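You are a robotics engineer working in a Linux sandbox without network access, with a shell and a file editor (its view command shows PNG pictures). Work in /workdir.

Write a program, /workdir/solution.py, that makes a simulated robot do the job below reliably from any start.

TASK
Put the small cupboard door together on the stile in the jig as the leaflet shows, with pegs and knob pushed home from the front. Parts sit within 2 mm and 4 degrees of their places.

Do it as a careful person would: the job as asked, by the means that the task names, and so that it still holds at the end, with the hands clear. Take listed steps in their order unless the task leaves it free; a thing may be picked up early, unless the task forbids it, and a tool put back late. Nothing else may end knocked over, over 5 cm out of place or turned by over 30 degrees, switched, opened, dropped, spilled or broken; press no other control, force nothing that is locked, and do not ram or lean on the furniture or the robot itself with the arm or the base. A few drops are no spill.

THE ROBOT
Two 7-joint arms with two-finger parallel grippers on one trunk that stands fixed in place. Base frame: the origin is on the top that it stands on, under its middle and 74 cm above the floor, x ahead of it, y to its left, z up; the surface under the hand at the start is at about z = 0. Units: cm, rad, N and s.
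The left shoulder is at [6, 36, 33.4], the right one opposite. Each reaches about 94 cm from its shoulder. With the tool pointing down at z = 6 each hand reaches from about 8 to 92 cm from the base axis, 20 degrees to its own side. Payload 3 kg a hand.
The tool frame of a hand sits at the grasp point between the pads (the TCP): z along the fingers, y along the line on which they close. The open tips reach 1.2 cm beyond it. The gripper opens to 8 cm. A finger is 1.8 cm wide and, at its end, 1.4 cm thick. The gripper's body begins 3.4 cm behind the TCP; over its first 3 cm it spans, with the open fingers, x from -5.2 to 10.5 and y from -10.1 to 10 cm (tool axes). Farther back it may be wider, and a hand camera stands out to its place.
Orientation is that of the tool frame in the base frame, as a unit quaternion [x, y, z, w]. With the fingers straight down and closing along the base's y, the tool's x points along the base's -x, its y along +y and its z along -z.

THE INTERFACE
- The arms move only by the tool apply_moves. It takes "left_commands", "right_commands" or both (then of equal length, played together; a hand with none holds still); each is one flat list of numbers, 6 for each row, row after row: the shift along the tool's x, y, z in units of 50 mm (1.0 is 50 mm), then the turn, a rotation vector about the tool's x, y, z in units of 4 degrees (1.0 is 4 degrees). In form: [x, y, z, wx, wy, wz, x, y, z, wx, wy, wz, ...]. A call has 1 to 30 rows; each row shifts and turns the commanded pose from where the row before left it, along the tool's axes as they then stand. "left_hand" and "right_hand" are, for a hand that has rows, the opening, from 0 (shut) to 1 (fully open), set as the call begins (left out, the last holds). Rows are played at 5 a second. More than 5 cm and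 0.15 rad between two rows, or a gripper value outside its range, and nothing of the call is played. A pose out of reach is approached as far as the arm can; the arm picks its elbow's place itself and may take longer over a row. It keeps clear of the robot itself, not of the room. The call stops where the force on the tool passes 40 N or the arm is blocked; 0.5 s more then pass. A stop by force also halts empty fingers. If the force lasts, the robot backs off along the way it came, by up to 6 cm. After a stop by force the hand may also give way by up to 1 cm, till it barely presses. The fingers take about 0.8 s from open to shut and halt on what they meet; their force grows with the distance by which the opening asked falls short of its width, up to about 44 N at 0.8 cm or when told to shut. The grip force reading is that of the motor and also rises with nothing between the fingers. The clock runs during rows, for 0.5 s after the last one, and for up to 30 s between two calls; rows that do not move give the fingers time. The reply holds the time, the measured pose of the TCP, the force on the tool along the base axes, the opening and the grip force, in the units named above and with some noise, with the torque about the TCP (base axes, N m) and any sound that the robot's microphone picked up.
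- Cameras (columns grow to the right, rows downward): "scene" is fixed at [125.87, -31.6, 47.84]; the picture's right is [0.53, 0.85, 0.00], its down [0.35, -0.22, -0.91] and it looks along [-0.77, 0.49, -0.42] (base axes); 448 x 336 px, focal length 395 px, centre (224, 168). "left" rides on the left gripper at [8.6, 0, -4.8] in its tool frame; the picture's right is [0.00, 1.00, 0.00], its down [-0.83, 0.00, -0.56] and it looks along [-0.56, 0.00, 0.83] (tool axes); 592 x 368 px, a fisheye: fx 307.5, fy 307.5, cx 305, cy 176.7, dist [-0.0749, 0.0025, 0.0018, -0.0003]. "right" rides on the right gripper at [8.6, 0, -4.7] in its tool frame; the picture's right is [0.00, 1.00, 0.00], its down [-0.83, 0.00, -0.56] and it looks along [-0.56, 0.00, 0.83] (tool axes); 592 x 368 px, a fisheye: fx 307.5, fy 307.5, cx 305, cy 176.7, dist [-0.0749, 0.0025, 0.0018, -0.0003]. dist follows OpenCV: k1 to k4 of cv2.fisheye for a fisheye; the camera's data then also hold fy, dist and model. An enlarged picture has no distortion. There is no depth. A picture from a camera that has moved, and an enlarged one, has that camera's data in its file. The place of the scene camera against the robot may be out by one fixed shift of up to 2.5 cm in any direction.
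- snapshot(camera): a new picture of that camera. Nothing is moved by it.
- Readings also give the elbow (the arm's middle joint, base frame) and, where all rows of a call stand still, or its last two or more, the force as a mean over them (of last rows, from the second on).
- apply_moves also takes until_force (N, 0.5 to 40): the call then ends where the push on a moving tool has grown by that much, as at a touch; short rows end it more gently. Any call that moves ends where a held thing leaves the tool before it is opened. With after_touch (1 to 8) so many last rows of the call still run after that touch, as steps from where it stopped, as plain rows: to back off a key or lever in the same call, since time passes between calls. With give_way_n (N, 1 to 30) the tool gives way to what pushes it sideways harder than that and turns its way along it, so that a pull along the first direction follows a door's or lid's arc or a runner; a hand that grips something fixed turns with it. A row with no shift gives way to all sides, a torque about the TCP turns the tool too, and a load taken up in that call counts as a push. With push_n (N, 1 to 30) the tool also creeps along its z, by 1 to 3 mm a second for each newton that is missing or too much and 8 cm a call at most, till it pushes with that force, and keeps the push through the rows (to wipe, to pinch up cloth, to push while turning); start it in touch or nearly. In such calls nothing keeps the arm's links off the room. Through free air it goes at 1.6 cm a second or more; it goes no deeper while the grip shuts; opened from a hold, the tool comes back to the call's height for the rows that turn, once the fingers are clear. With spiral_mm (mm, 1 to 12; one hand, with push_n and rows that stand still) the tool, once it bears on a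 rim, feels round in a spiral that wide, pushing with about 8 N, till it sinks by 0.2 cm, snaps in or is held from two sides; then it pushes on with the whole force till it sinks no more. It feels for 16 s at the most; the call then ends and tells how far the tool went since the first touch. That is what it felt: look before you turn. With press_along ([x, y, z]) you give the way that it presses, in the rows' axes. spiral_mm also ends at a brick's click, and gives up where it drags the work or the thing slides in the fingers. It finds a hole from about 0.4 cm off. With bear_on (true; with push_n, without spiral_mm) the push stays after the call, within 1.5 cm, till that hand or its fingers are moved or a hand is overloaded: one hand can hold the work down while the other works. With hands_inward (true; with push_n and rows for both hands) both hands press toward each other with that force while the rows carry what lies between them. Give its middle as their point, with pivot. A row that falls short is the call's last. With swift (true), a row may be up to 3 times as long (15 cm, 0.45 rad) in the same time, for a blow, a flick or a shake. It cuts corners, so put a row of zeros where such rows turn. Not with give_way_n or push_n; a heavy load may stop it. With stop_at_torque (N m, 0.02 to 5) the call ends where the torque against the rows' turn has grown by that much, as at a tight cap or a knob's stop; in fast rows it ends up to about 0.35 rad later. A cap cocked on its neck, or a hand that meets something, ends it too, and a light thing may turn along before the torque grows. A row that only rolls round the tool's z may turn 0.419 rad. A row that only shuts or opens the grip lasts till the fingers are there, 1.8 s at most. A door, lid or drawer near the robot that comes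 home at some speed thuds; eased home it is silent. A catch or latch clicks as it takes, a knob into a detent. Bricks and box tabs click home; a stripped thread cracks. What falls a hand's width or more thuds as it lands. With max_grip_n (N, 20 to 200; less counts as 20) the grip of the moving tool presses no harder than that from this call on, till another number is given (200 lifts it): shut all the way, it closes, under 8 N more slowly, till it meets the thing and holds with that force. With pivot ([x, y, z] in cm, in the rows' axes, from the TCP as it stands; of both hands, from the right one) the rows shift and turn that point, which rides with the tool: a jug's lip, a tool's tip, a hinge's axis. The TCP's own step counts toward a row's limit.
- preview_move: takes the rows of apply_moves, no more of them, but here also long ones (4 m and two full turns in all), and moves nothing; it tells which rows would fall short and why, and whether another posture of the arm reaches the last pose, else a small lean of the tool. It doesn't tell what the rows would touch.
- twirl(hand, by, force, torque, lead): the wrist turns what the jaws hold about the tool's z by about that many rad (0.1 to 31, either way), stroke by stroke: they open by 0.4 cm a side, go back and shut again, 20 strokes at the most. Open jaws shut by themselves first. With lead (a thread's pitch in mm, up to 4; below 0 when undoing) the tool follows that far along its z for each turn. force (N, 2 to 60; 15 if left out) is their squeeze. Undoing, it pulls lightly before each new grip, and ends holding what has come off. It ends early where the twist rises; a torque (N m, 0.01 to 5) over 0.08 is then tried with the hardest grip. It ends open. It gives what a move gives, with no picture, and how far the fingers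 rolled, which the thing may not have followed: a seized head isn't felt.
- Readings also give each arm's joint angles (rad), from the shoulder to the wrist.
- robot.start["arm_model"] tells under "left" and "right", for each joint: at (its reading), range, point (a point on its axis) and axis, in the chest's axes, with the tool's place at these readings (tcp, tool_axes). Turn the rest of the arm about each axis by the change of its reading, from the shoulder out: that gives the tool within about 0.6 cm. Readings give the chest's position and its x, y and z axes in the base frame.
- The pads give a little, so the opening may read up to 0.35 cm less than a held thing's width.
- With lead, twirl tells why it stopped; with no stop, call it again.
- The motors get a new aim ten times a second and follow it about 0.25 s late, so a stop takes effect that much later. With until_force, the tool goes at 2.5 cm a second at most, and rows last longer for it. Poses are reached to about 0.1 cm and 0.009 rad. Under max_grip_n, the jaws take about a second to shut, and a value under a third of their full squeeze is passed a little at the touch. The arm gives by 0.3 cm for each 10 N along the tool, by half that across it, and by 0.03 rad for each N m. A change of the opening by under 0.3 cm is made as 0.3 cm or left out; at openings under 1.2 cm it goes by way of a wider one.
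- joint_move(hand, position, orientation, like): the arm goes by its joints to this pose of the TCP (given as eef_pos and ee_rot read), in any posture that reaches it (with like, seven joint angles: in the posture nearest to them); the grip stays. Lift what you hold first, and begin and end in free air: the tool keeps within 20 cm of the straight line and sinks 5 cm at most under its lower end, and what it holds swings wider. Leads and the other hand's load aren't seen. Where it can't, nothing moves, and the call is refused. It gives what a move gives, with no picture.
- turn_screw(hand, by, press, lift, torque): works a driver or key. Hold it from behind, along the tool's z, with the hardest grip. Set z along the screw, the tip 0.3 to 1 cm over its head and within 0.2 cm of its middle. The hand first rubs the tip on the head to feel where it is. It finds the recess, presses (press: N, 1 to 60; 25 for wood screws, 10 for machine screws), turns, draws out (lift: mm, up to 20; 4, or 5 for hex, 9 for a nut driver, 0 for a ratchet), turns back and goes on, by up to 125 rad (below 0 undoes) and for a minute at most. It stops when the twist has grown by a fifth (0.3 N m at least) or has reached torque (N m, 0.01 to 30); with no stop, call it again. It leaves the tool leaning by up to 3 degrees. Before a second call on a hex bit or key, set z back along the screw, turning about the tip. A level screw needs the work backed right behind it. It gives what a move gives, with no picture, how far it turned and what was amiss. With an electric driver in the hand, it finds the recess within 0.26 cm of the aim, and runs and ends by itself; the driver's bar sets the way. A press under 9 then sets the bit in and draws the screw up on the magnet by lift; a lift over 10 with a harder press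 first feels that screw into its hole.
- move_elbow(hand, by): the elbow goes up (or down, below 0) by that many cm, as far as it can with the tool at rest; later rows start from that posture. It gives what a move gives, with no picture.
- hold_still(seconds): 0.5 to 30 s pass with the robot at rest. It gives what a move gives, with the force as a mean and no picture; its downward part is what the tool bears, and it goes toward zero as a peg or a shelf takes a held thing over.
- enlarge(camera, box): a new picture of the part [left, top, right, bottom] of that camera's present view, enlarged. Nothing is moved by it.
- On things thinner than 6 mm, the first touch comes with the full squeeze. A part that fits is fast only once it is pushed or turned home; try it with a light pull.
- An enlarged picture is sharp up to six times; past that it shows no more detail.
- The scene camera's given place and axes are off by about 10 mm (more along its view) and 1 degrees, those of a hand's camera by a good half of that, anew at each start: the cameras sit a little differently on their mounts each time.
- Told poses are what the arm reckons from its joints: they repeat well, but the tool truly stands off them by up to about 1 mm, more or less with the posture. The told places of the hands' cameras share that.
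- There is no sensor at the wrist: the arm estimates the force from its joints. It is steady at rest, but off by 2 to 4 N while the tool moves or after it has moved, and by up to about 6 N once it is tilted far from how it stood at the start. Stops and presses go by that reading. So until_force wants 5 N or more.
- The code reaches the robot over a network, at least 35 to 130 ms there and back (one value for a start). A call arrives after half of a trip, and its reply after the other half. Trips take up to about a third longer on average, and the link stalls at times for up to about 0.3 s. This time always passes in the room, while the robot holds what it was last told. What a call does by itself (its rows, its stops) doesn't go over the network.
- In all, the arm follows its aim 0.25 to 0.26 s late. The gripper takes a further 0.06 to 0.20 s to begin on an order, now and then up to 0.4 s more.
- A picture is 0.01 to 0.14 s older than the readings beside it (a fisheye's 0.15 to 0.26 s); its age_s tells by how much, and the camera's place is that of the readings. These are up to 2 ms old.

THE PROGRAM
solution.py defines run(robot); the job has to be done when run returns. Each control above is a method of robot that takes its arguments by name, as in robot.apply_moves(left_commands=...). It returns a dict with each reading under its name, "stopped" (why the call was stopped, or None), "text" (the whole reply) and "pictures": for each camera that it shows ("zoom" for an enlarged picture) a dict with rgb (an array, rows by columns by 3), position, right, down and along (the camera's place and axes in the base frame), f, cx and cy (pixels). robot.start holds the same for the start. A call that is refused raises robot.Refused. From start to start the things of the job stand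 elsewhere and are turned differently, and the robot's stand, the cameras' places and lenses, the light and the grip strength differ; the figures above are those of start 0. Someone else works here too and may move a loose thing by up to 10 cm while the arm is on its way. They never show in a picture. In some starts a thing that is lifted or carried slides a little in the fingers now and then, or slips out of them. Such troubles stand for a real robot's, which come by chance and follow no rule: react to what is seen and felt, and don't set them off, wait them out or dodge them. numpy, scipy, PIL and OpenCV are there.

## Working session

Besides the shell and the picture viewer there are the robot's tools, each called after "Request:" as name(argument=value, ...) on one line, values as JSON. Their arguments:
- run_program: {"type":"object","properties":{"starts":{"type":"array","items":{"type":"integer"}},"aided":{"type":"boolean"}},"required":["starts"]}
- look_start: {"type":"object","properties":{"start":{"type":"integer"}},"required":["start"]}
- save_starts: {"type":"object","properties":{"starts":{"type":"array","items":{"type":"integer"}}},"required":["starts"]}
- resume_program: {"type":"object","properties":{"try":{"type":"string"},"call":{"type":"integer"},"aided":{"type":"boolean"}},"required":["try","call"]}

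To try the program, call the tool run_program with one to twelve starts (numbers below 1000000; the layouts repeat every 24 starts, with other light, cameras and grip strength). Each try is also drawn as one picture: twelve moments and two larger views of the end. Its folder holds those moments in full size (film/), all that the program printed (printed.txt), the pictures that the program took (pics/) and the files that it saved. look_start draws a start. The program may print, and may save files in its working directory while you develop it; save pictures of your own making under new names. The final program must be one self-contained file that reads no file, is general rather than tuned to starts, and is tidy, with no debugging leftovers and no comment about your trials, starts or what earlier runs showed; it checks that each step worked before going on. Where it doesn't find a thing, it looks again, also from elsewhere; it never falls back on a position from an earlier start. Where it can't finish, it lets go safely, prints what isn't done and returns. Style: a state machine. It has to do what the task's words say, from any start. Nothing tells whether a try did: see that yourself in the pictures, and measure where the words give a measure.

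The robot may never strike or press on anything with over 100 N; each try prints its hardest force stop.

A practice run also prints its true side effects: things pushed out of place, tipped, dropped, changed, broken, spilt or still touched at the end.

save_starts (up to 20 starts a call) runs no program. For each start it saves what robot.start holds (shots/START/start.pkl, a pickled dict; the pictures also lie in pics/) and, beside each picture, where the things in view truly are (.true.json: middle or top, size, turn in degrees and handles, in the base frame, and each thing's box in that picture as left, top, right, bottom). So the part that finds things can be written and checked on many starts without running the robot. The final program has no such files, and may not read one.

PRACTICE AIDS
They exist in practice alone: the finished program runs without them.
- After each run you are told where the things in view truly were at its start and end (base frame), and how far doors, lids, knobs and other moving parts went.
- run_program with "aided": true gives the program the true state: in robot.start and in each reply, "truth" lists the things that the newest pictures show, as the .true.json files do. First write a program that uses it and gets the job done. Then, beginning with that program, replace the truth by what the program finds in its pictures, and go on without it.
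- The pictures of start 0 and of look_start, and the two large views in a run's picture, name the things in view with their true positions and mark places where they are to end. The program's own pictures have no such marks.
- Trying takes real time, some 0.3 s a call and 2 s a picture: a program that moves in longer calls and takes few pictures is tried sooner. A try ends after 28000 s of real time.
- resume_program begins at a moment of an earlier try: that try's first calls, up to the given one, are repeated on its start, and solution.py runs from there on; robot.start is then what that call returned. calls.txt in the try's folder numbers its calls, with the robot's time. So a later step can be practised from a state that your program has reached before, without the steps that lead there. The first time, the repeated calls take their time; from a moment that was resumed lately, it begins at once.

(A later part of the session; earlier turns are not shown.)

View /workdir/runs/047_start1049/film.png

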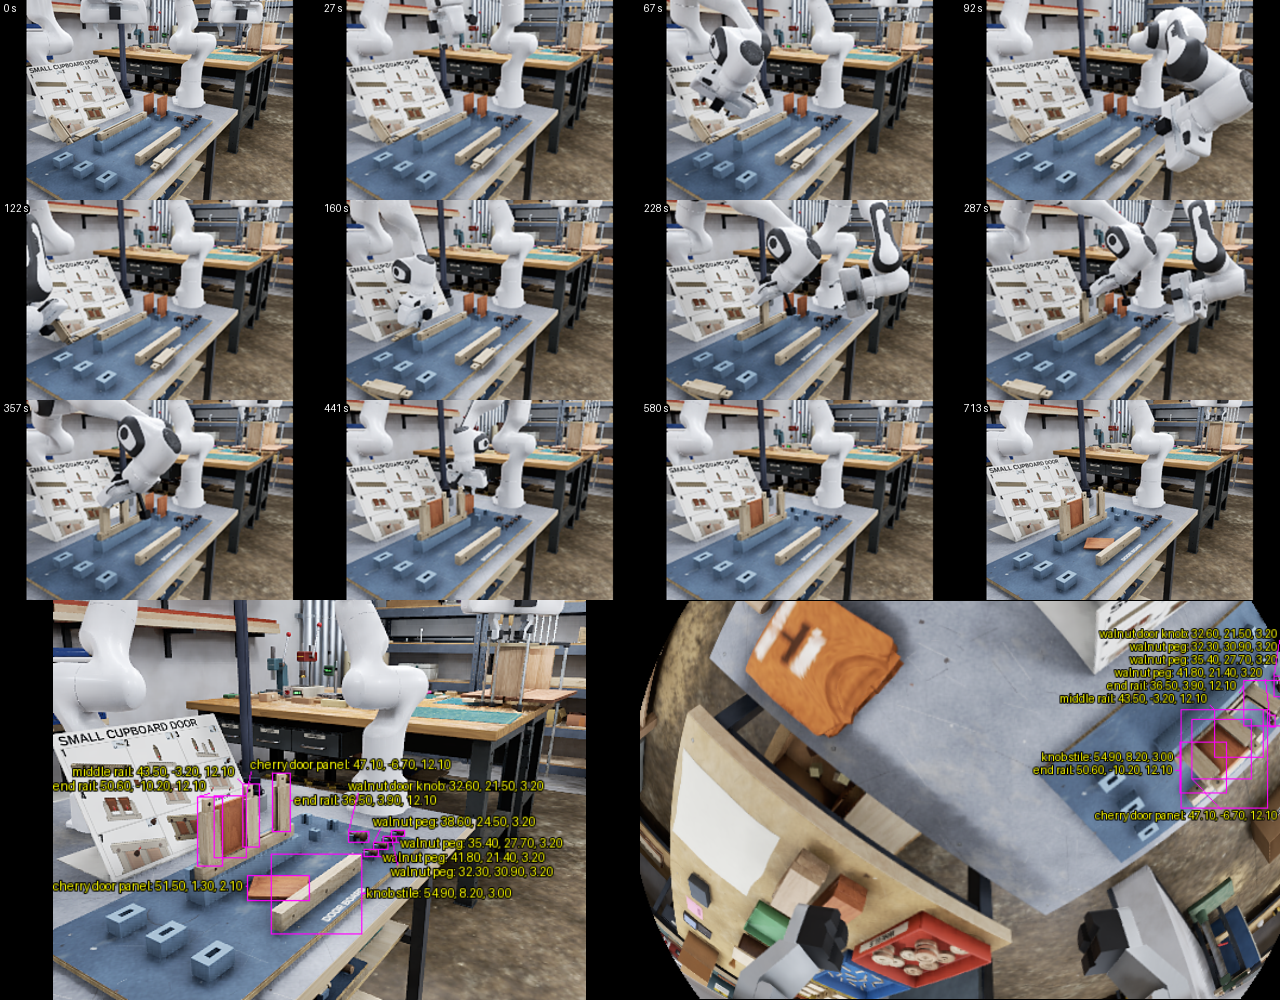

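```bash
cd /workdir && cat src/j_job.py
```

```text
# ----------------------------------------------------------------------------
# The job
# ----------------------------------------------------------------------------
State = enum.Enum("State", "SURVEY SEARCH SORT CHOOSE SLIDE TAKE HAND_OVER LAY_DOWN INSERT VERIFY PRESS "
                           "CHECK RECOVER GIVE_UP FINISH END")
HOME = 0.10          # a part that stands out by less than this is home
TOLERANCE = 0.19     # and by less than this, once more pushing brings nothing
HOLDING = 8          # the least squeeze (N) of fingers that hold something
RELAYED = ("stile", "panel")     # the kinds that are large enough to go from hand to hand
PATIENCE = 45        # the effort that one part may take: 1 for each fresh choice, 2 for each setback


class Job:
    """The state machine. Each state is the method of its name, which returns the next state."""

    def __init__(self, robot):
        self.rig = Rig(robot)
        self.bench = Bench(self.rig)
        self.slot = self.part = self.plan = self.helper = None
        self.state, self.trouble = State.SURVEY, Trouble("no way was found")
        self.efforts, self.tries, self.checks = collections.Counter(), 0, 0

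    def run(self):
        while self.state is not State.END:
            log("---", self.state.name) if self.state.name not in "CHOOSE TAKE INSERT VERIFY" else None  # DBG
            checkpoint(self) if self.state.name in "CHOOSE CHECK" else None  # DBG
            try:
                self.state = getattr(self, self.state.name.lower())()
            except Exception as trouble:
                log(__import__('traceback').format_exc()) if not isinstance(trouble, Trouble) else None  # DBG
                log("!!! trouble in", self.state.name, trouble)  # DBG
                self.trouble, self.rig.unseen = trouble, Boxes()
                self.state = (State.FINISH if self.state is State.GIVE_UP
                              else State.RECOVER if self.may_spend(2) else State.GIVE_UP)

    def may_spend(self, effort):
        """Count the effort against the present stage of the work. Tells whether there is patience left."""
        stage = sum(slot.done for slot in self.bench.slots)
        self.efforts[stage] += effort
        return self.efforts[stage] <= PATIENCE

    # -- finding -------------------------------------------------------------
    def survey(self):
        if not self.bench.survey():
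            raise Trouble("the board does not show clearly")
        return State.CHOOSE

    def search(self):
        """Look for what is lost. A rail that lies on something unknown is first taken off it."""
        bench = self.bench
        near = bench.lost[0].near
        cover = next((rail for rail in bench.loose("rail") if rail.bottom > DECK + 1), None)
        if cover and near is None:
            bench.lost[0].near = cover.middle
            self.rig.unseen = Boxes.span(both(10, cover.middle[0]), both(10, cover.middle[1]), (0, cover.bottom))
            return self.make_room([cover])
        bench.reset()
        bench.search(carry(bench.home, self.rig.rng.uniform((-35, -15, 0), (25, 20, 0))) if near is None else near)
        if bench.lost:
            bench.lost[0].near = None
            bench.survey()
        if bench.lost:
            raise Trouble(f"a {bench.lost[0].kind} is not to be found")
        return State.CHOOSE

    def sort(self):
        """Tell the middle rail from the end rails, and their grooved sides, by looking at the sides."""
        bench = self.bench
        rails = [b for b in bench.bodies if b.kind == "rail"]
        for rail, side in itertools.product(bench.loose("rail"), (-1, 1)):
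            if sort_rails(rails)[2] < 1.9 and abs(rail.grooves[int(side > 0)]) < 0.7 and not bench.read_side(rail, side):
                bench.lose(rail, rail.middle)
                bench.views = []
                return State.SEARCH
        if bench.views:
            bench.calibrate()
        middle, ends, lead = sort_rails(rails)
        log("lead", lead)  # DBG
        if lead < 0.7:
            doubtful = min(bench.loose("rail"), key=lambda rail: np.abs(rail.grooves).sum() + rail.moves / 2)
            doubtful.grooves /= 2
            return self.make_room([doubtful])
        middle.shape = MIDDLE_RAIL
        for rail, side in ends.items():
            rail.shape = END_RAIL
            if side == 0:
                rail.place, rail.grooves = rail.place @ turn(Z, math.pi), rail.grooves[::-1]
        return State.CHOOSE

    # -- planning ------------------------------------------------------------
    def plan_for(self, part, slot):
        def liking(tools, targets):
            """A hand is better whose camera looks down, at the leading end, and into the place."""
            tips = np.einsum("nba,nb->na", tools[:, :3, :3], targets[:, :3, 3] + slot.lead * slot.way - tools[:, :3, 3])
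            sight = unit(carry(inv(CAMERA_MOUNT), tips))
            into = np.einsum("nab,nb->na", (tools @ CAMERA_MOUNT)[:, :3, :3], sight) @ slot.way
            return (3 * np.maximum(np.arccos(sight[:, 2]) - 0.4, 0) + 5 * np.maximum(0.5 - into, 0)
                    + 10 * np.maximum(into - 0.9, 0) * slot.is_pin + 2 * (tools[:, 2, 0] > 0.5))

        place = moved(slot.pose, -slot.is_pin * (0.9 if part.base in self.rig.arms else 0.3) * slot.way)
        return choose(self.rig, part, [place @ t for t in slot.turns], (slot.depth + 3.5) * slot.way, liking)

    def errands(self):
        """The best order for what comes next, as slot, part and plan; all rails are thought through together."""
        bench = self.bench
        step = next(step for step in bench.steps if not all(slot.part for slot in step))
        slots = [slot for slot in step if not slot.part]
        parts = [p for p in bench.loose(step[0].kind) if (p.shape is MIDDLE_RAIL) == (step[0].name == "middle rail")]
        orders = []
        for slot, part in itertools.product(slots if step[0].kind == "rail" else slots[:1], parts):
            orders.append([(slot, part, self.plan_for(part, slot))])
            if part.kind == "rail" and len(bench.loose("rail")) > 1:
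                before = part.place
                slot.part, part.base, part.place = part, bench.hinge, slot.place
                orders[-1] += self.errands()
                slot.part, part.base, part.place = None, bench.board, before
        return min(orders, key=lambda order: sum(plan.cost if plan else 100 - k for k, (_, _, plan) in enumerate(order)))

    def choose(self):
        bench = self.bench
        if not self.may_spend(1):
            return State.GIVE_UP
        if not (bench.found and bench.track()):
            return State.SURVEY
        if any(arm.load for arm in self.rig.arms):
            return self.carry_on()
        self.tries = 0
        if bench.lost:
            return State.SEARCH
        if any(rail.shape is RAIL for rail in bench.loose("rail")):
            return State.SORT
        self.slot = next((slot for slot in bench.slots if slot.part and not slot.done), None)
        if self.slot:
            return State.VERIFY
        if all(slot.done for slot in bench.slots):
            return State.CHECK
        errands = self.errands()
        awkward = [part for _, part, plan in errands if plan is None]
        if awkward and awkward[0].kind in RELAYED:
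            self.slot, self.part, _ = errands[0]
            self.plan = choose_lift(self.rig, self.part)
            if self.plan:
                return State.TAKE
        if awkward:
            try:
                return self.make_room(awkward if awkward[0].kind == "rail" else bench.loose(awkward[0].kind))
            except Trouble:
                if errands[0][2] is None:
                    raise
        self.slot, self.part, self.plan = errands[0]
        return State.TAKE

    def carry_on(self):
        """With a part in the hand: try its place again, or get a fresh grip by the other hand or by laying it down."""
        again, lay = self.slot and self.plan_for(self.part, self.slot), None
        if self.part.kind in RELAYED and (not (again and self.part.base.hold.sure) or self.tries >= 4):
            self.plan = choose_relay(self.rig, self.part.base)
            if self.plan:
                return State.HAND_OVER
        if not again or self.tries >= 4:
            lay = self.plan_to_lay(self.part)
        if not (again or lay):
            raise Trouble(f"no place to lay the {self.part.kind} down")
        self.slot, self.plan = (None, lay) if lay else (self.slot, again)
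        return State.LAY_DOWN if lay else State.INSERT

    def resting_places(self, part):
        bench = self.bench
        if part.kind == "rail":
            return [spot @ t for spot in free_spots(self.rig, bench.board, part) for t in HALF_TURNS]
        taken = [b.middle for b in bench.loose() if b is not part or part.kind != "stile"]
        racks = [bench.board.pose @ place for place in RACKS[part.kind]]
        turns = next(slot.turns for slot in bench.slots if slot.kind == part.kind)
        return [rack @ t for rack in racks if all(norm(rack[:3, 3] - m) > 2.5 for m in taken) for t in turns]

    def plan_to_lay(self, part):
        """A plan to lay the part where it is easy to take, or None.

        Failing that, a pin is laid on the open board, and a part in the hand is put back as it was taken.
        """
        rig, board = self.rig, self.bench.board
        plan = choose(rig, part, self.resting_places(part), -LIFT * Z, worst=FAIR)
        if not plan and part.is_pin:
            plan = choose(rig, part, open_spots(board, part), -LIFT * Z, worst=ROUGH)
        if not plan and part.base in rig.arms:
            plan = choose(rig, part, [board.pose @ part.rest @ part.base.hold.tool @ part.place], -LIFT * Z)
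        return plan

    def make_room(self, parts):
        """Plan to lay or slide one of the parts, or else a rail next to one, to where it is easy to take."""
        bench = self.bench
        neighbours = [rail for rail in bench.loose("rail") if rail not in parts
                      and any(rail.boxes.gaps(np.eye(4)[None], part.boxes)[0] < 3 for part in parts)]
        self.slot = None
        for self.part in sorted(parts + neighbours, key=lambda part: part.moves // 2):
            if self.part.moves >= 6:
                continue
            lay, slide = self.plan_to_lay(self.part), None
            if self.part.kind in RELAYED + ("rail",) and not (lay and (lay.hold.sure or self.part.moves % 2)):
                slide = choose_slide(self.rig, bench.board, self.part)
            if lay or slide:
                self.plan = slide or lay
                self.part.moves += 1
                return State.SLIDE if slide else State.TAKE
        raise Trouble(f"no hand can get at the {parts[0].kind}")

    # -- handling ------------------------------------------------------------
    def approach(self, arm, part, q, gap):
        """Bring the hand before the part and look at it once more. Tells whether it is there."""
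        rig = self.rig
        rig.jaws(arm, gap)
        rig.bring(arm, q)
        before = part.pose
        if not self.bench.refit(part, arm):
            self.bench.lose(part, part.middle)
            return False
        far, angle = apart(before, part.pose)
        return far < 0.8 and (angle < 0.12 or part.is_pin)

    def slide(self):
        """Come down behind a lying part with the shut fingers and push it along."""
        rig, part, plan, arm = self.rig, self.part, self.plan, self.plan.arm
        log("=====", "slide", arm.name, untwist(part.place), untwist(part.place @ plan.path[-1]), (part.pose @ plan.tool)[2, :3])  # DBG
        if not self.approach(arm, part, plan.q, 0):
            return State.CHOOSE
        start, behind = levelled(part.pose), moved(plan.tool, -STAND_OFF * plan.way)
        rig.settle(arm, start @ behind @ shift(z=-1.2))
        rig.glide(arm, start @ behind, 0.3, until_force=5)
        if apart(arm.pose, start @ behind)[0] > 0.35:
            raise Trouble(f"the fingers did not get down behind the {part.kind}")
        marks = [arm.aim, start @ plan.tool, *start @ plan.path @ plan.tool]
        rig.play(arm, np.vstack([rig.rows(a, b, 0.6) for a, b in zip(marks, marks[1:])]), until_force=8)
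        log("slid", arm.force, apart(arm.pose, marks[-1]))  # DBG
        reached = levelled(arm.pose @ inv(plan.tool))
        part.pose, part.failures = moved(reached, (part.middle[2] - reached[2, 3]) * Z), []
        rig.glide(arm, moved(reached @ behind, 0.2 * Z), 0.6)
        rig.glide(arm, arm.aim @ shift(z=-BACK))
        if not self.bench.refit(part, arm, 3.0, 0.5):
            self.bench.lose(part, part.middle)
        return State.CHOOSE

    def grasp(self, arm, part, hold, before):
        """Go from so far before the grip to it, and shut the fingers on the part."""
        rig, way_in = self.rig, part.pose @ hold.tool @ straddling(hold.width)
        rig.settle(arm, moved(way_in[0], before))
        if not all(rig.glide(arm, goal, 0.5, until_force=9) for goal in way_in):
            raise Trouble(f"the hand met something on its way to the {part.kind}")
        rig.jaws(arm, 0)
        log("shut", arm.gap, hold.width, arm.force, arm.squeeze)  # DBG
        if abs(arm.gap + 0.08 - hold.width) > (0.25 if hold.sure else 0.45) or arm.squeeze < HOLDING:
            raise Trouble(f"the fingers missed the {part.kind}")
        part.base, part.place = arm, inv(hold.tool)
        arm.load, arm.hold = part, hold

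    def take(self):
        rig, part, arm, hold = self.rig, self.part, self.plan.arm, self.plan.hold
        F = inv(self.bench.board.pose) @ (part.pose if self.plan.target is None else self.plan.target) @ hold.tool  # DBG
        log("=====", self.slot.name if self.slot else "lay " + part.kind, arm.name, round(self.plan.cost, 1), hold.sure, "x", F[:3, 0], "z", F[:3, 2], "at", F[:3, 3])  # DBG
        try:
            if not self.approach(arm, part, self.plan.q_pick, hold.gap):
                return State.CHOOSE
            part.rest = part.place
            self.grasp(arm, part, hold, -3.5 * (part.pose @ hold.tool)[:3, 2])
        except Trouble:
            part.failures.append((arm, hold.tool))
            raise
        if not rig.glide(arm, moved(arm.pose, LIFT * Z), 1.0):
            raise Trouble(f"the {part.kind} did not come up")
        return State.CHOOSE if self.plan.target is None else State.INSERT if self.slot else State.LAY_DOWN

    def hand_over(self):
        """Hold the part out in the air, and take it over with the other hand."""
        rig, part, plan, taker, giver = self.rig, self.part, self.plan, self.plan.arm, self.part.base
        rig.jaws(taker, plan.hold.gap)
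        rig.bring(giver, plan.q_place)
        self.feel_load(giver)
        if not self.bench.see_held(giver, [giver, None]):
            raise Trouble(f"the {part.kind} does not show in the hand")
        grip = part.pose @ plan.hold.tool
        rig.travel(taker, taker.chain.solve(grip @ shift(z=-BACK), plan.q_pick)[0][0])
< truncated lines 283-286 >
...go(giver, taker)
        rig.park(giver)
        self.tries = 0
        return State.CHOOSE

    def let_go(self, arm, base):
        """Ease off any push, open the fingers and draw the hand back."""
        if apart(arm.aim, arm.pose)[0] > 0.15:
            self.rig.glide(arm, arm.pose, 0.3)
        self.rig.jaws(arm, arm.gap + 0.9)
        arm.load.ride(base)
        arm.load = None
        self.rig.glide(arm, arm.aim @ shift(z=-BACK))

    def lay_down(self):
        rig, bench, part, arm, target = self.rig, self.bench, self.part, self.plan.arm, self.plan.target
        rig.bring(arm, self.plan.q_place)
        self.feel_load(arm)
        target = inv(bench.board.pose) @ target
        bench.measure(arm, bench.look(arm, around(part)), bench.board.pose @ target)
        goal = bench.board.pose @ target @ inv(part.place)
        rig.settle(arm, moved(goal, (3.2 if part.kind == "panel" else 1.2) * Z))
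        rig.glide(arm, moved(goal, -0.4 * Z), 0.3, until_force=6)
        if abs(arm.middle[2] - goal[2, 3]) > 0.6 and self.tries < 6:
            raise Trouble(f"the {part.kind} did not come to rest")
        self.let_go(arm, bench.board)
        part.place, part.failures = target, []
        if not bench.refit(part, arm, 1.5, 0.3):
            bench.lose(part, part.middle)
        return State.CHOOSE

    def feel_load(self, arm):
        if arm.gap < 0.3 or arm.squeeze < HOLDING:
            raise Trouble(f"the {self.part.kind} left the fingers")
        if abs(arm.gap - arm.hold.width) > 0.5:
            arm.hold = arm.hold._replace(width=arm.gap, sure=False)

    def tool_for(self, ahead):
        """The tool's pose with the held part so far before its place."""
        slot, part = self.slot, self.part
        return moved(slot.nearest(part.pose, slot.pose), -ahead * slot.way) @ inv(part.place)

    def gauge(self, arm, earlier=()):
        """Measure the held part against its place. Gives the new views."""
        slot, part, bench = self.slot, self.part, self.bench
        self.feel_load(arm)
        window = CORNERS * slot.window @ bench.hinge.pose[:3, :3].T
        tip = part.middle + min(slot.lead, (slot.mouth - part.middle) @ slot.way) * slot.way
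        views = bench.look(arm, np.vstack([tip + window, slot.mouth + window]), self.helper)
        held, door = bench.measure(arm, views, shift(*slot.mouth), earlier)
        if door < 0.6:
            bench.found = self.tries < 1
            raise Trouble("the door is not where it was")
        if held < 0.45:
            raise Trouble(f"the {part.kind} does not show in the hand")
        return views

    def left_to_go(self, arm):
        return (self.tool_for(0)[:3, 3] - arm.middle) @ self.slot.way

    def push(self, arm, aim, force, step=0.3):
        """Push the held part on till so much is left or the force is reached. Gives what is left."""
        way = self.slot.way
        self.rig.glide(arm, moved(arm.aim, (self.tool_for(aim) - arm.aim)[:3, 3] @ way * way), step, until_force=force)
        self.feel_load(arm)
        left = self.left_to_go(arm)
        log("pushed", force, "left", round(left, 3), arm.force @ self.bench.hinge.pose[:3, :3], (arm.middle - self.tool_for(left)[:3, 3]) @ self.bench.hinge.pose[:3, :3])  # DBG
        return left

    def feel_in(self, arm):
        """Let the held part, which bears on a rim, feel round for its way in."""
        self.rig.play(arm, np.zeros((3, 6)), push_n=10, spiral_mm=3.5,
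                      press_along=(self.slot.way @ arm.pose[:3, :3]).tolist())
        log("spiral")  # DBG

    def enter(self, arm):
        """Push the held part in gently, and see that it has truly entered. Gives what is left."""
        slot, part = self.slot, self.part
        enough = 0.3 if part.kind == "panel" else 1.26 if slot.is_pin else slot.depth - 0.45
        aim, force = 0.8 if slot.is_pin else -0.4, 7 if slot.pinched else 10
        left = self.push(arm, aim, force)
        if slot.pinched:
            self.rig.wriggle(arm, slot.way)
            left = self.push(arm, aim, force)
        elif left > enough and self.tries:
            self.feel_in(arm)
            left = self.push(arm, aim, force)
        if left < enough:
            held = part.place
            self.gauge(arm)
            left = self.left_to_go(arm)
            off, angle = apart(self.tool_for(left) @ part.place, part.pose)
            log("entered", round(left, 2), round(off, 2), round(angle, 3))  # DBG
            part.place = held if slot.is_pin else part.place
            if left < enough + 0.15 and off < 1.0 and angle < 0.4:
                return left
        raise Trouble(f"the {part.kind} does not go in")

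    def drive_home(self, arm, left):
        """Push harder on the held part, which has entered, and let go of it."""
        slot, part = self.slot, self.part
        for force, aim in slot.pushes:
            if left > max(1.5 * aim, 0.08):
                left = self.push(arm, aim, force, 0.15)
        if left > (1.4 if slot.is_pin else 0.4):
            raise Trouble(f"the {part.kind} does not go home")
        slot.part, part.slot = part, slot
        slot.plan = self.plan._replace(hold=arm.hold) if arm.hold.sure else self.plan
        self.let_go(arm, self.bench.hinge)
        return State.PRESS if slot.is_pin else State.VERIFY

    def insert(self):
        rig, bench, slot, arm = self.rig, self.bench, self.slot, self.plan.arm
        self.feel_load(arm)
        if apart(arm.pose, self.tool_for(slot.depth + 2))[0] > 1:
            rig.bring(arm, self.plan.q_place)
        bench.reset()
        rig.settle(arm, moved(self.tool_for(slot.depth + 2), bench.hinge.pose[:3, :3] @ slot.aside))
        self.feel_load(arm)
        way_in = [self.tool_for(ahead) for ahead in np.linspace(slot.depth + 0.6, 0, 4)]
        self.helper = bench.post_helper(arm, slot, way_in + [way_in[-1] @ shift(z=-BACK)])
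        views = self.gauge(arm)
        if room_along(HAND + fingers(arm.gap), self.tool_for(0.9 * slot.is_pin)[None], rig.all_but(self.part),
                      -slot.depth * slot.way)[0] < -0.1:
            raise Trouble(f"the {self.part.kind} has slid too far in the fingers")
        rig.settle(arm, self.tool_for(slot.depth + 0.7))
        self.gauge(arm, views)
        rig.settle(arm, self.tool_for(slot.depth + 0.4))
        if slot.kind == "panel" and self.push(arm, slot.depth - 2.0, 10) > slot.depth - 1.7:
            raise Trouble("the panel does not pass between the tenons")
        return self.drive_home(arm, self.enter(arm))

    def verify(self):
        slot, bench = self.slot, self.bench
        if not bench.track():
            return State.SURVEY
        out = bench.inspect(slot)
        if out is None and slot.is_pin and slot.presses < 2:
            return State.PRESS
        if out is None:
            bench.lose(slot.part, slot.part.middle)
            raise Trouble(f"the {slot.name} is not in its place")
        if out > (HOME if slot.presses < 2 else TOLERANCE):
            return State.PRESS
        slot.done = True
        return State.CHOOSE

    def press(self):
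        """Bring home a part that stands out: pinch or poke a pin, take hold of any other and push again."""
        rig, slot, part = self.rig, self.slot, self.slot.part
        slot.presses += 1
        if slot.presses > 5:
            self.trouble = Trouble(f"the {slot.name} does not go home")
            return State.GIVE_UP
        if slot.is_pin:
            if not self.bench.track():
                return State.SURVEY
            for other in self.bench.slots:
                other.shaken = other.is_pin and other.done
            (self.pinch_home if slot.pinched else self.poke_home)(-part.shape.edges[:, 0, 1].min())
            part.pose = slot.nearest(part.pose, slot.pose)
            return State.VERIFY
        self.part, self.plan = part, slot.plan
        arm, hold = self.plan.arm, self.plan.hold
        rig.jaws(arm, hold.width + 0.9)
        rig.bring(arm, self.plan.q_place)
        if self.bench.standing_out(slot, self.bench.look(arm, around(part, 2.0))) is None:
            return State.VERIFY
        target = inv(self.bench.home) @ self.plan.target
        part.pose = moved(self.bench.board.pose @ target, part.middle - (self.bench.board.pose @ target)[:3, 3])
        self.grasp(arm, part, hold, -3 * slot.way)
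        slot.part = part.slot = None
        return self.drive_home(arm, slot.depth)

    def reach_pin(self, tools, costs, gap):
        """Bring a hand to the best of the tool poses, which are given against the slot's place. Gives the arm."""
        rig, slot, tools = self.rig, self.slot, np.array(tools)
        poses, plans = slot.pose @ tools, []
        backs = -BACK * poses[:, :3, 2]
        free = room_along(HAND.grown(0.25) + fingers(gap), poses, rig.all_but(slot.part), backs) > 0.05
        for arm in rig.arms:
            q, awkward = postures_along(rig, arm, poses, [backs], rig.all_but(arm))
            plans += zip(np.where(free, costs + awkward, np.inf), itertools.repeat(arm), q, tools)
        cost, arm, q, tool = min(plans, key=lambda plan: plan[0])
        if not np.isfinite(cost):
            raise Trouble(f"no hand reaches the {slot.name}")
        rig.jaws(arm, gap)
        rig.bring(arm, q)
        if self.bench.align(self.bench.look(arm, carry(slot.pose, CORNERS * [5, 4, 3])), slot.pose) < 0.45:
            raise Trouble("the door does not show clearly")
        rig.settle(arm, slot.pose @ tool @ shift(z=-4))
        if not rig.glide(arm, slot.pose @ tool, 0.5, until_force=9):
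            raise Trouble(f"the hand met something at the {slot.name}")
        return arm

    def pinch_home(self, head):
        """Squeeze a pin, whose head is so long, and its stile together."""
        rig, slot, width = self.rig, self.slot, head + 2.0
        over = shift(0, 2 - width / 2, 0) @ turn(X, math.pi * (slot.place[2, 2] < 0))
        ways = grid((0, -0.3, 0.3), (-1, 1))
        arm = self.reach_pin([over @ pinch(side * Y, lean, (0, 0, 0)) for lean, side in ways], abs(ways[:, 0]), width + 3.4)
        rig.jaws(arm, 0)
        rig.read(rig.robot.hold_still(seconds=0.7))
        log("pinched", arm.name, arm.gap, width, arm.force @ self.bench.hinge.pose[:3, :3])  # DBG
        there = arm.gap > width - 0.5
        rig.jaws(arm, width + 2.0)
        rig.glide(arm, arm.aim @ shift(z=-BACK))
        if not there:
            self.bench.lose(slot.part, slot.part.middle)
            raise Trouble(f"the {slot.name} is not in its hole")

    def poke_home(self, head):
        """Push on the end of a pin, whose head is so long, with the edge of the shut fingers."""
        rig, slot = self.rig, self.slot
        ways = grid(np.array([35, 40, 45, 50, 60]) * DEG, (0, math.pi))
        tools = [shift(y=-head - 2) @ edgewise(tilt) @ turn(Z, flip) for tilt, flip in ways]
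        arm = self.reach_pin(tools, abs(ways[:, 0] - 45 * DEG), 0)
        start, force = arm.aim, 1 + 7 * slot.presses
        rig.glide(arm, moved(start, (2.1 + 0.04 * force) * slot.way), 0.15, until_force=force)
        log("poked", arm.name, (arm.middle - start[:3, 3]) @ self.bench.hinge.pose[:3, :3], arm.force @ self.bench.hinge.pose[:3, :3])  # DBG
        rig.glide(arm, start, 0.7)
        rig.glide(arm, start @ shift(z=-BACK))

    def check(self):
        """Look closely once more at the pins that were shaken, and at what looks amiss in a view of the whole door."""
        self.checks += 1
        if self.checks > 5:
            return State.FINISH
        doubtful = [slot for slot in self.bench.slots if slot.shaken] or self.bench.review()
        for slot in doubtful:
            slot.done, slot.shaken, slot.presses = False, False, 0
        return State.CHOOSE if doubtful else State.FINISH

    # -- when something went wrong ---------------------------------------------
    def over_rest(self, part):
        return norm((part.middle - carry(self.bench.board.pose, part.rest[:3, 3]))[:2]) < 3

    def recover(self):
        """Find out what the hands hold, and draw them back. A part that slips as it is lifted is set down again."""
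        rig, bench, slot = self.rig, self.bench, self.slot
        rig.read(rig.robot.hold_still(seconds=1.0))
        if isinstance(self.trouble, Knock):
            bench.found = False
        for arm in sorted(rig.arms, key=lambda arm: bool(arm.load)):
            part = arm.load
            if part and arm.squeeze < HOLDING:
                rig.jaws(arm, 0)
            if part and arm.gap < 0.3:
                if not self.over_rest(part):
                    bench.lose(part, part.middle)
                part.base, part.place, arm.load = bench.board, part.rest, None
            elif part and abs(arm.gap - arm.hold.width) > 0.5 and self.over_rest(part):
                rig.glide(arm, moved(arm.pose, -LIFT * Z), 0.4, until_force=5)
                self.let_go(arm, bench.board)
                part.place = part.rest
            if arm.load:
                self.tries += 1
                if slot and apart(arm.pose, self.tool_for(slot.depth / 2))[0] < slot.depth / 2 + 1.5:
                    if slot.pinched:
                        rig.wriggle(arm, slot.way, min(self.left_to_go(arm) - slot.depth, 0))
                    rig.glide(arm, moved(arm.aim, (self.left_to_go(arm) - slot.depth - 2) * slot.way), 0.6)
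                elif rig.clearance(arm, arm.q, rig.shell(arm), rig.obstacles(arm))[0] < 1.5:
                    rig.glide(arm, moved(arm.pose, LIFT * Z), until_force=15)
            elif rig.clearance(arm, arm.q, rig.shell(arm), rig.obstacles(arm))[0] < 1.5:
                rig.jaws(arm, max(arm.gap + 0.9, arm.hold.width + 0.9 if part else 0))
                rig.glide(arm, arm.pose @ shift(z=-BACK), until_force=15)
        for arm in rig.arms:
            if not arm.load:
                with contextlib.suppress(Trouble):
                    rig.park(arm)
        return State.CHOOSE

    def give_up(self):
        """Put down what a hand still holds."""
        rig, part, self.slot = self.rig, self.part, None
        for arm in rig.arms:
            if arm.load:
                with contextlib.suppress(Trouble, rig.robot.Refused):
                    self.plan = self.plan_to_lay(part)
                    if self.plan:
                        self.lay_down()
            if arm.load:
                rig.glide(arm, moved(arm.pose, -arm.middle[2] * Z), 0.5, until_force=6)
                self.let_go(arm, self.bench.board)
        return State.FINISH

    def finish(self):
        for arm in self.rig.arms:
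                self.rig.park(arm)
        undone = [slot.name for slot in self.bench.slots if not slot.done]
        print(f"Not done: {', '.join(undone)} ({self.trouble})" if undone else "The door is together.")
        return State.END


def run(robot):
    (restored(robot) if robot.start["time"] > 1 else Job(robot)).run()  # DBG
    return  # DBG
    Job(robot).run()
```

```bash
cd /workdir && grep -n '' runs/047_start1049/log.txt | sed -n '/t43[0-9]\]/,/t505\]/p' | cut -c1-220 | head -60; ls runs/047_start1049/k | tail -40; ls runs/047_start1049/ck | tail -20
```

```text
119:[250 t439]   align 0.88 0.86>0.86 [0.033 0.015 0.   ] 
120:[250 t439] seek panel 0.86 [-0.035  0.019 -0.067  0.001  0.001 -0.004]
121:[253 t445] shut 1.25 1.3 [-0.1  0.7  1.2] 24.8
122:[255 t448]    [joint_move stopped] stopped (left hand): the held thing left the tool; the commanded pose is now the meas
123:[255 t448]    [sound]  thud
124:[255 t448] !!! trouble in INSERT the left arm was stopped on its way: stopped (left hand): the held thing left the tool; the commanded pose is now the measured one
125:[255 t448] --- RECOVER
126:[258 t456] --- SURVEY
127:[288 t503] scene 0.82
128:[288 t503] [-0.672  0.361 -0.467 -0.009  0.005 -0.002] [ 0.352 -0.556 -0.24   0.004 -0.004 -0.004] [ 0.194  1.071 -1.521  0.001  0.02  -0.008] 0.04 0.04 0.05 0.06 0.05 0.04 0.05 0.04 0.0 0.0
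129:[288 t503] board board:0.88/2000 hinge:0.80/1316 stile:0.97/1743 rail:0.71/940 rail:0.73/1205 rail:0.76/1161 panel:0.92/474
130:[288 t503] find panel 0.81
131:[288 t503] found panel [15.347 10.2    4.964 -0.165 -1.213  2.632]
132:[289 t503] track 0.86 0.86 [0. 0. 0.]
133:[289 t503] ===== panel right 2.8 False x [-0.258 -0.949  0.182] z [-0.045 -0.176 -0.983] at [14.827  8.315  8.065]
134:[295 t521]   align 0.87 0.78>0.83 [-0.104 -0.211 -0.045] 
135:[295 t521] seek panel 0.93 [-0.011  0.039 -0.012 -0.    -0.001 -0.003]
136:[300 t530] shut 0.0 7.9 [-0.6  0.6 -0.7] 19.5
137:[300 t530] !!! trouble in TAKE the fingers missed the panel
138:[300 t530] --- RECOVER
139:[307 t544] track 0.86 0.86 [0.003 0.005 0.   ]
140:[307 t544] ===== panel left 3.2 False x [-0.24  -0.87   0.431] z [-0.112 -0.416 -0.902] at [14.844  8.242  7.977]
141:[313 t554]   align 0.87 0.80>0.80 [ 0.011  0.095 -0.026] 
142:[313 t554] seek panel 0.17 0.24 0.26 0.29 [ 0.103  0.028 -0.124 -0.     0.11   0.145]
143:[314 t554] track 0.87 0.86 [ 0.007  0.004 -0.   ]
144:[314 t554] --- SEARCH
145:[340 t598] find weak panel 0.75
146:[340 t598] found panel [15.481 12.176  2.19   0.368  2.03   2.004]
147:[341 t598] track 0.86 0.86 [-0.002  0.004 -0.   ]
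148:[341 t598] !!! trouble in CHOOSE no hand can get at the panel
149:[341 t598] --- RECOVER
150:[343 t610] track 0.85 0.86 [-0.001  0.003 -0.   ]
151:[343 t610] !!! trouble in CHOOSE no hand can get at the panel
152:[343 t610] --- RECOVER
153:[345 t615] track 0.86 0.86 [-0.001  0.004 -0.   ]
154:[345 t615] ===== panel right 8.8 False x [ 0.315  0.801 -0.51 ] z [-0.175 -0.479 -0.86 ] at [14.214  8.927  3.318]
155:[351 t625]   align 0.87 0.79>0.79 [ 0.045  0.054 -0.101] 
156:[351 t625] seek panel 0.95 [-0.058  0.05  -0.074 -0.018  0.002  0.001]
157:[356 t634] aim? right [ 0.059 -0.158 -0.036  0.003  0.001 -0.004]
158:[356 t634] shut 7.9 7.9 [ 2.  -4.7 -0.1] 22.5
159:[358 t636] track 0.85 0.86 [ 0.001  0.001 -0.   ]
160:[358 t636] --- HAND_OVER
161:[359 t639] !!! trouble in HAND_OVER no clear way for the right arm
162:[359 t639] --- RECOVER
163:[362 t645] track 0.85 0.86 [ 0.009  0.006 -0.   ]
164:[362 t645] --- HAND_OVER
165:[363 t647] !!! trouble in HAND_OVER no clear way for the right arm
166:[363 t647] --- RECOVER
167:[365 t650] track 0.86 0.86 [ 0.009  0.006 -0.   ]
168:[365 t650] --- HAND_OVER
169:[366 t653] !!! trouble in HAND_OVER no clear way for the right arm
170:[366 t653] --- RECOVER
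171:[368 t656] track 0.85 0.86 [ 0.009  0.004 -0.   ]
172:[368 t656] --- HAND_OVER
173:[369 t658] !!! trouble in HAND_OVER no clear way for the right arm
174:[369 t658] --- RECOVER
175:[371 t660] track 0.86 0.86 [ 0.008  0.006 -0.   ]
176:[371 t660] --- HAND_OVER
177:[372 t663] !!! trouble in HAND_OVER no clear way for the right arm
178:[372 t663] --- RECOVER
0146_measure.jpg
0146_measure.pkl
0150_measure.jpg
0150_measure.pkl
0155_measure.jpg
0155_measure.pkl
0164_verify.jpg
0164_verify.pkl
0171_refit.jpg
0171_refit.pkl
0184_measure.jpg
0184_measure.pkl
0188_measure.jpg
0188_measure.pkl
0193_measure.jpg
0193_measure.pkl
0202_verify.jpg
0202_verify.pkl
0209_refit.jpg
0209_refit.pkl
0222_measure.jpg
0222_measure.pkl
0226_measure.jpg
0226_measure.pkl
0233_measure.jpg
0233_measure.pkl
0243_verify.jpg
0243_verify.pkl
0250_refit.jpg
0250_refit.pkl
0295_refit.jpg
0295_refit.pkl
0313_refit.jpg
0313_refit.pkl
0340_search.jpg
0340_search.pkl
0351_refit.jpg
0351_refit.pkl
0381_held.jpg
0381_held.pkl
0164.pkl
0202.pkl
0243.pkl
0258.pkl
0288.pkl
0306.pkl
0313.pkl
0340.pkl
0342.pkl
0344.pkl
0357.pkl
0361.pkl
0364.pkl
0367.pkl
0370.pkl
0373.pkl
0382.pkl
0384.pkl
0386.pkl
0388.pkl
```

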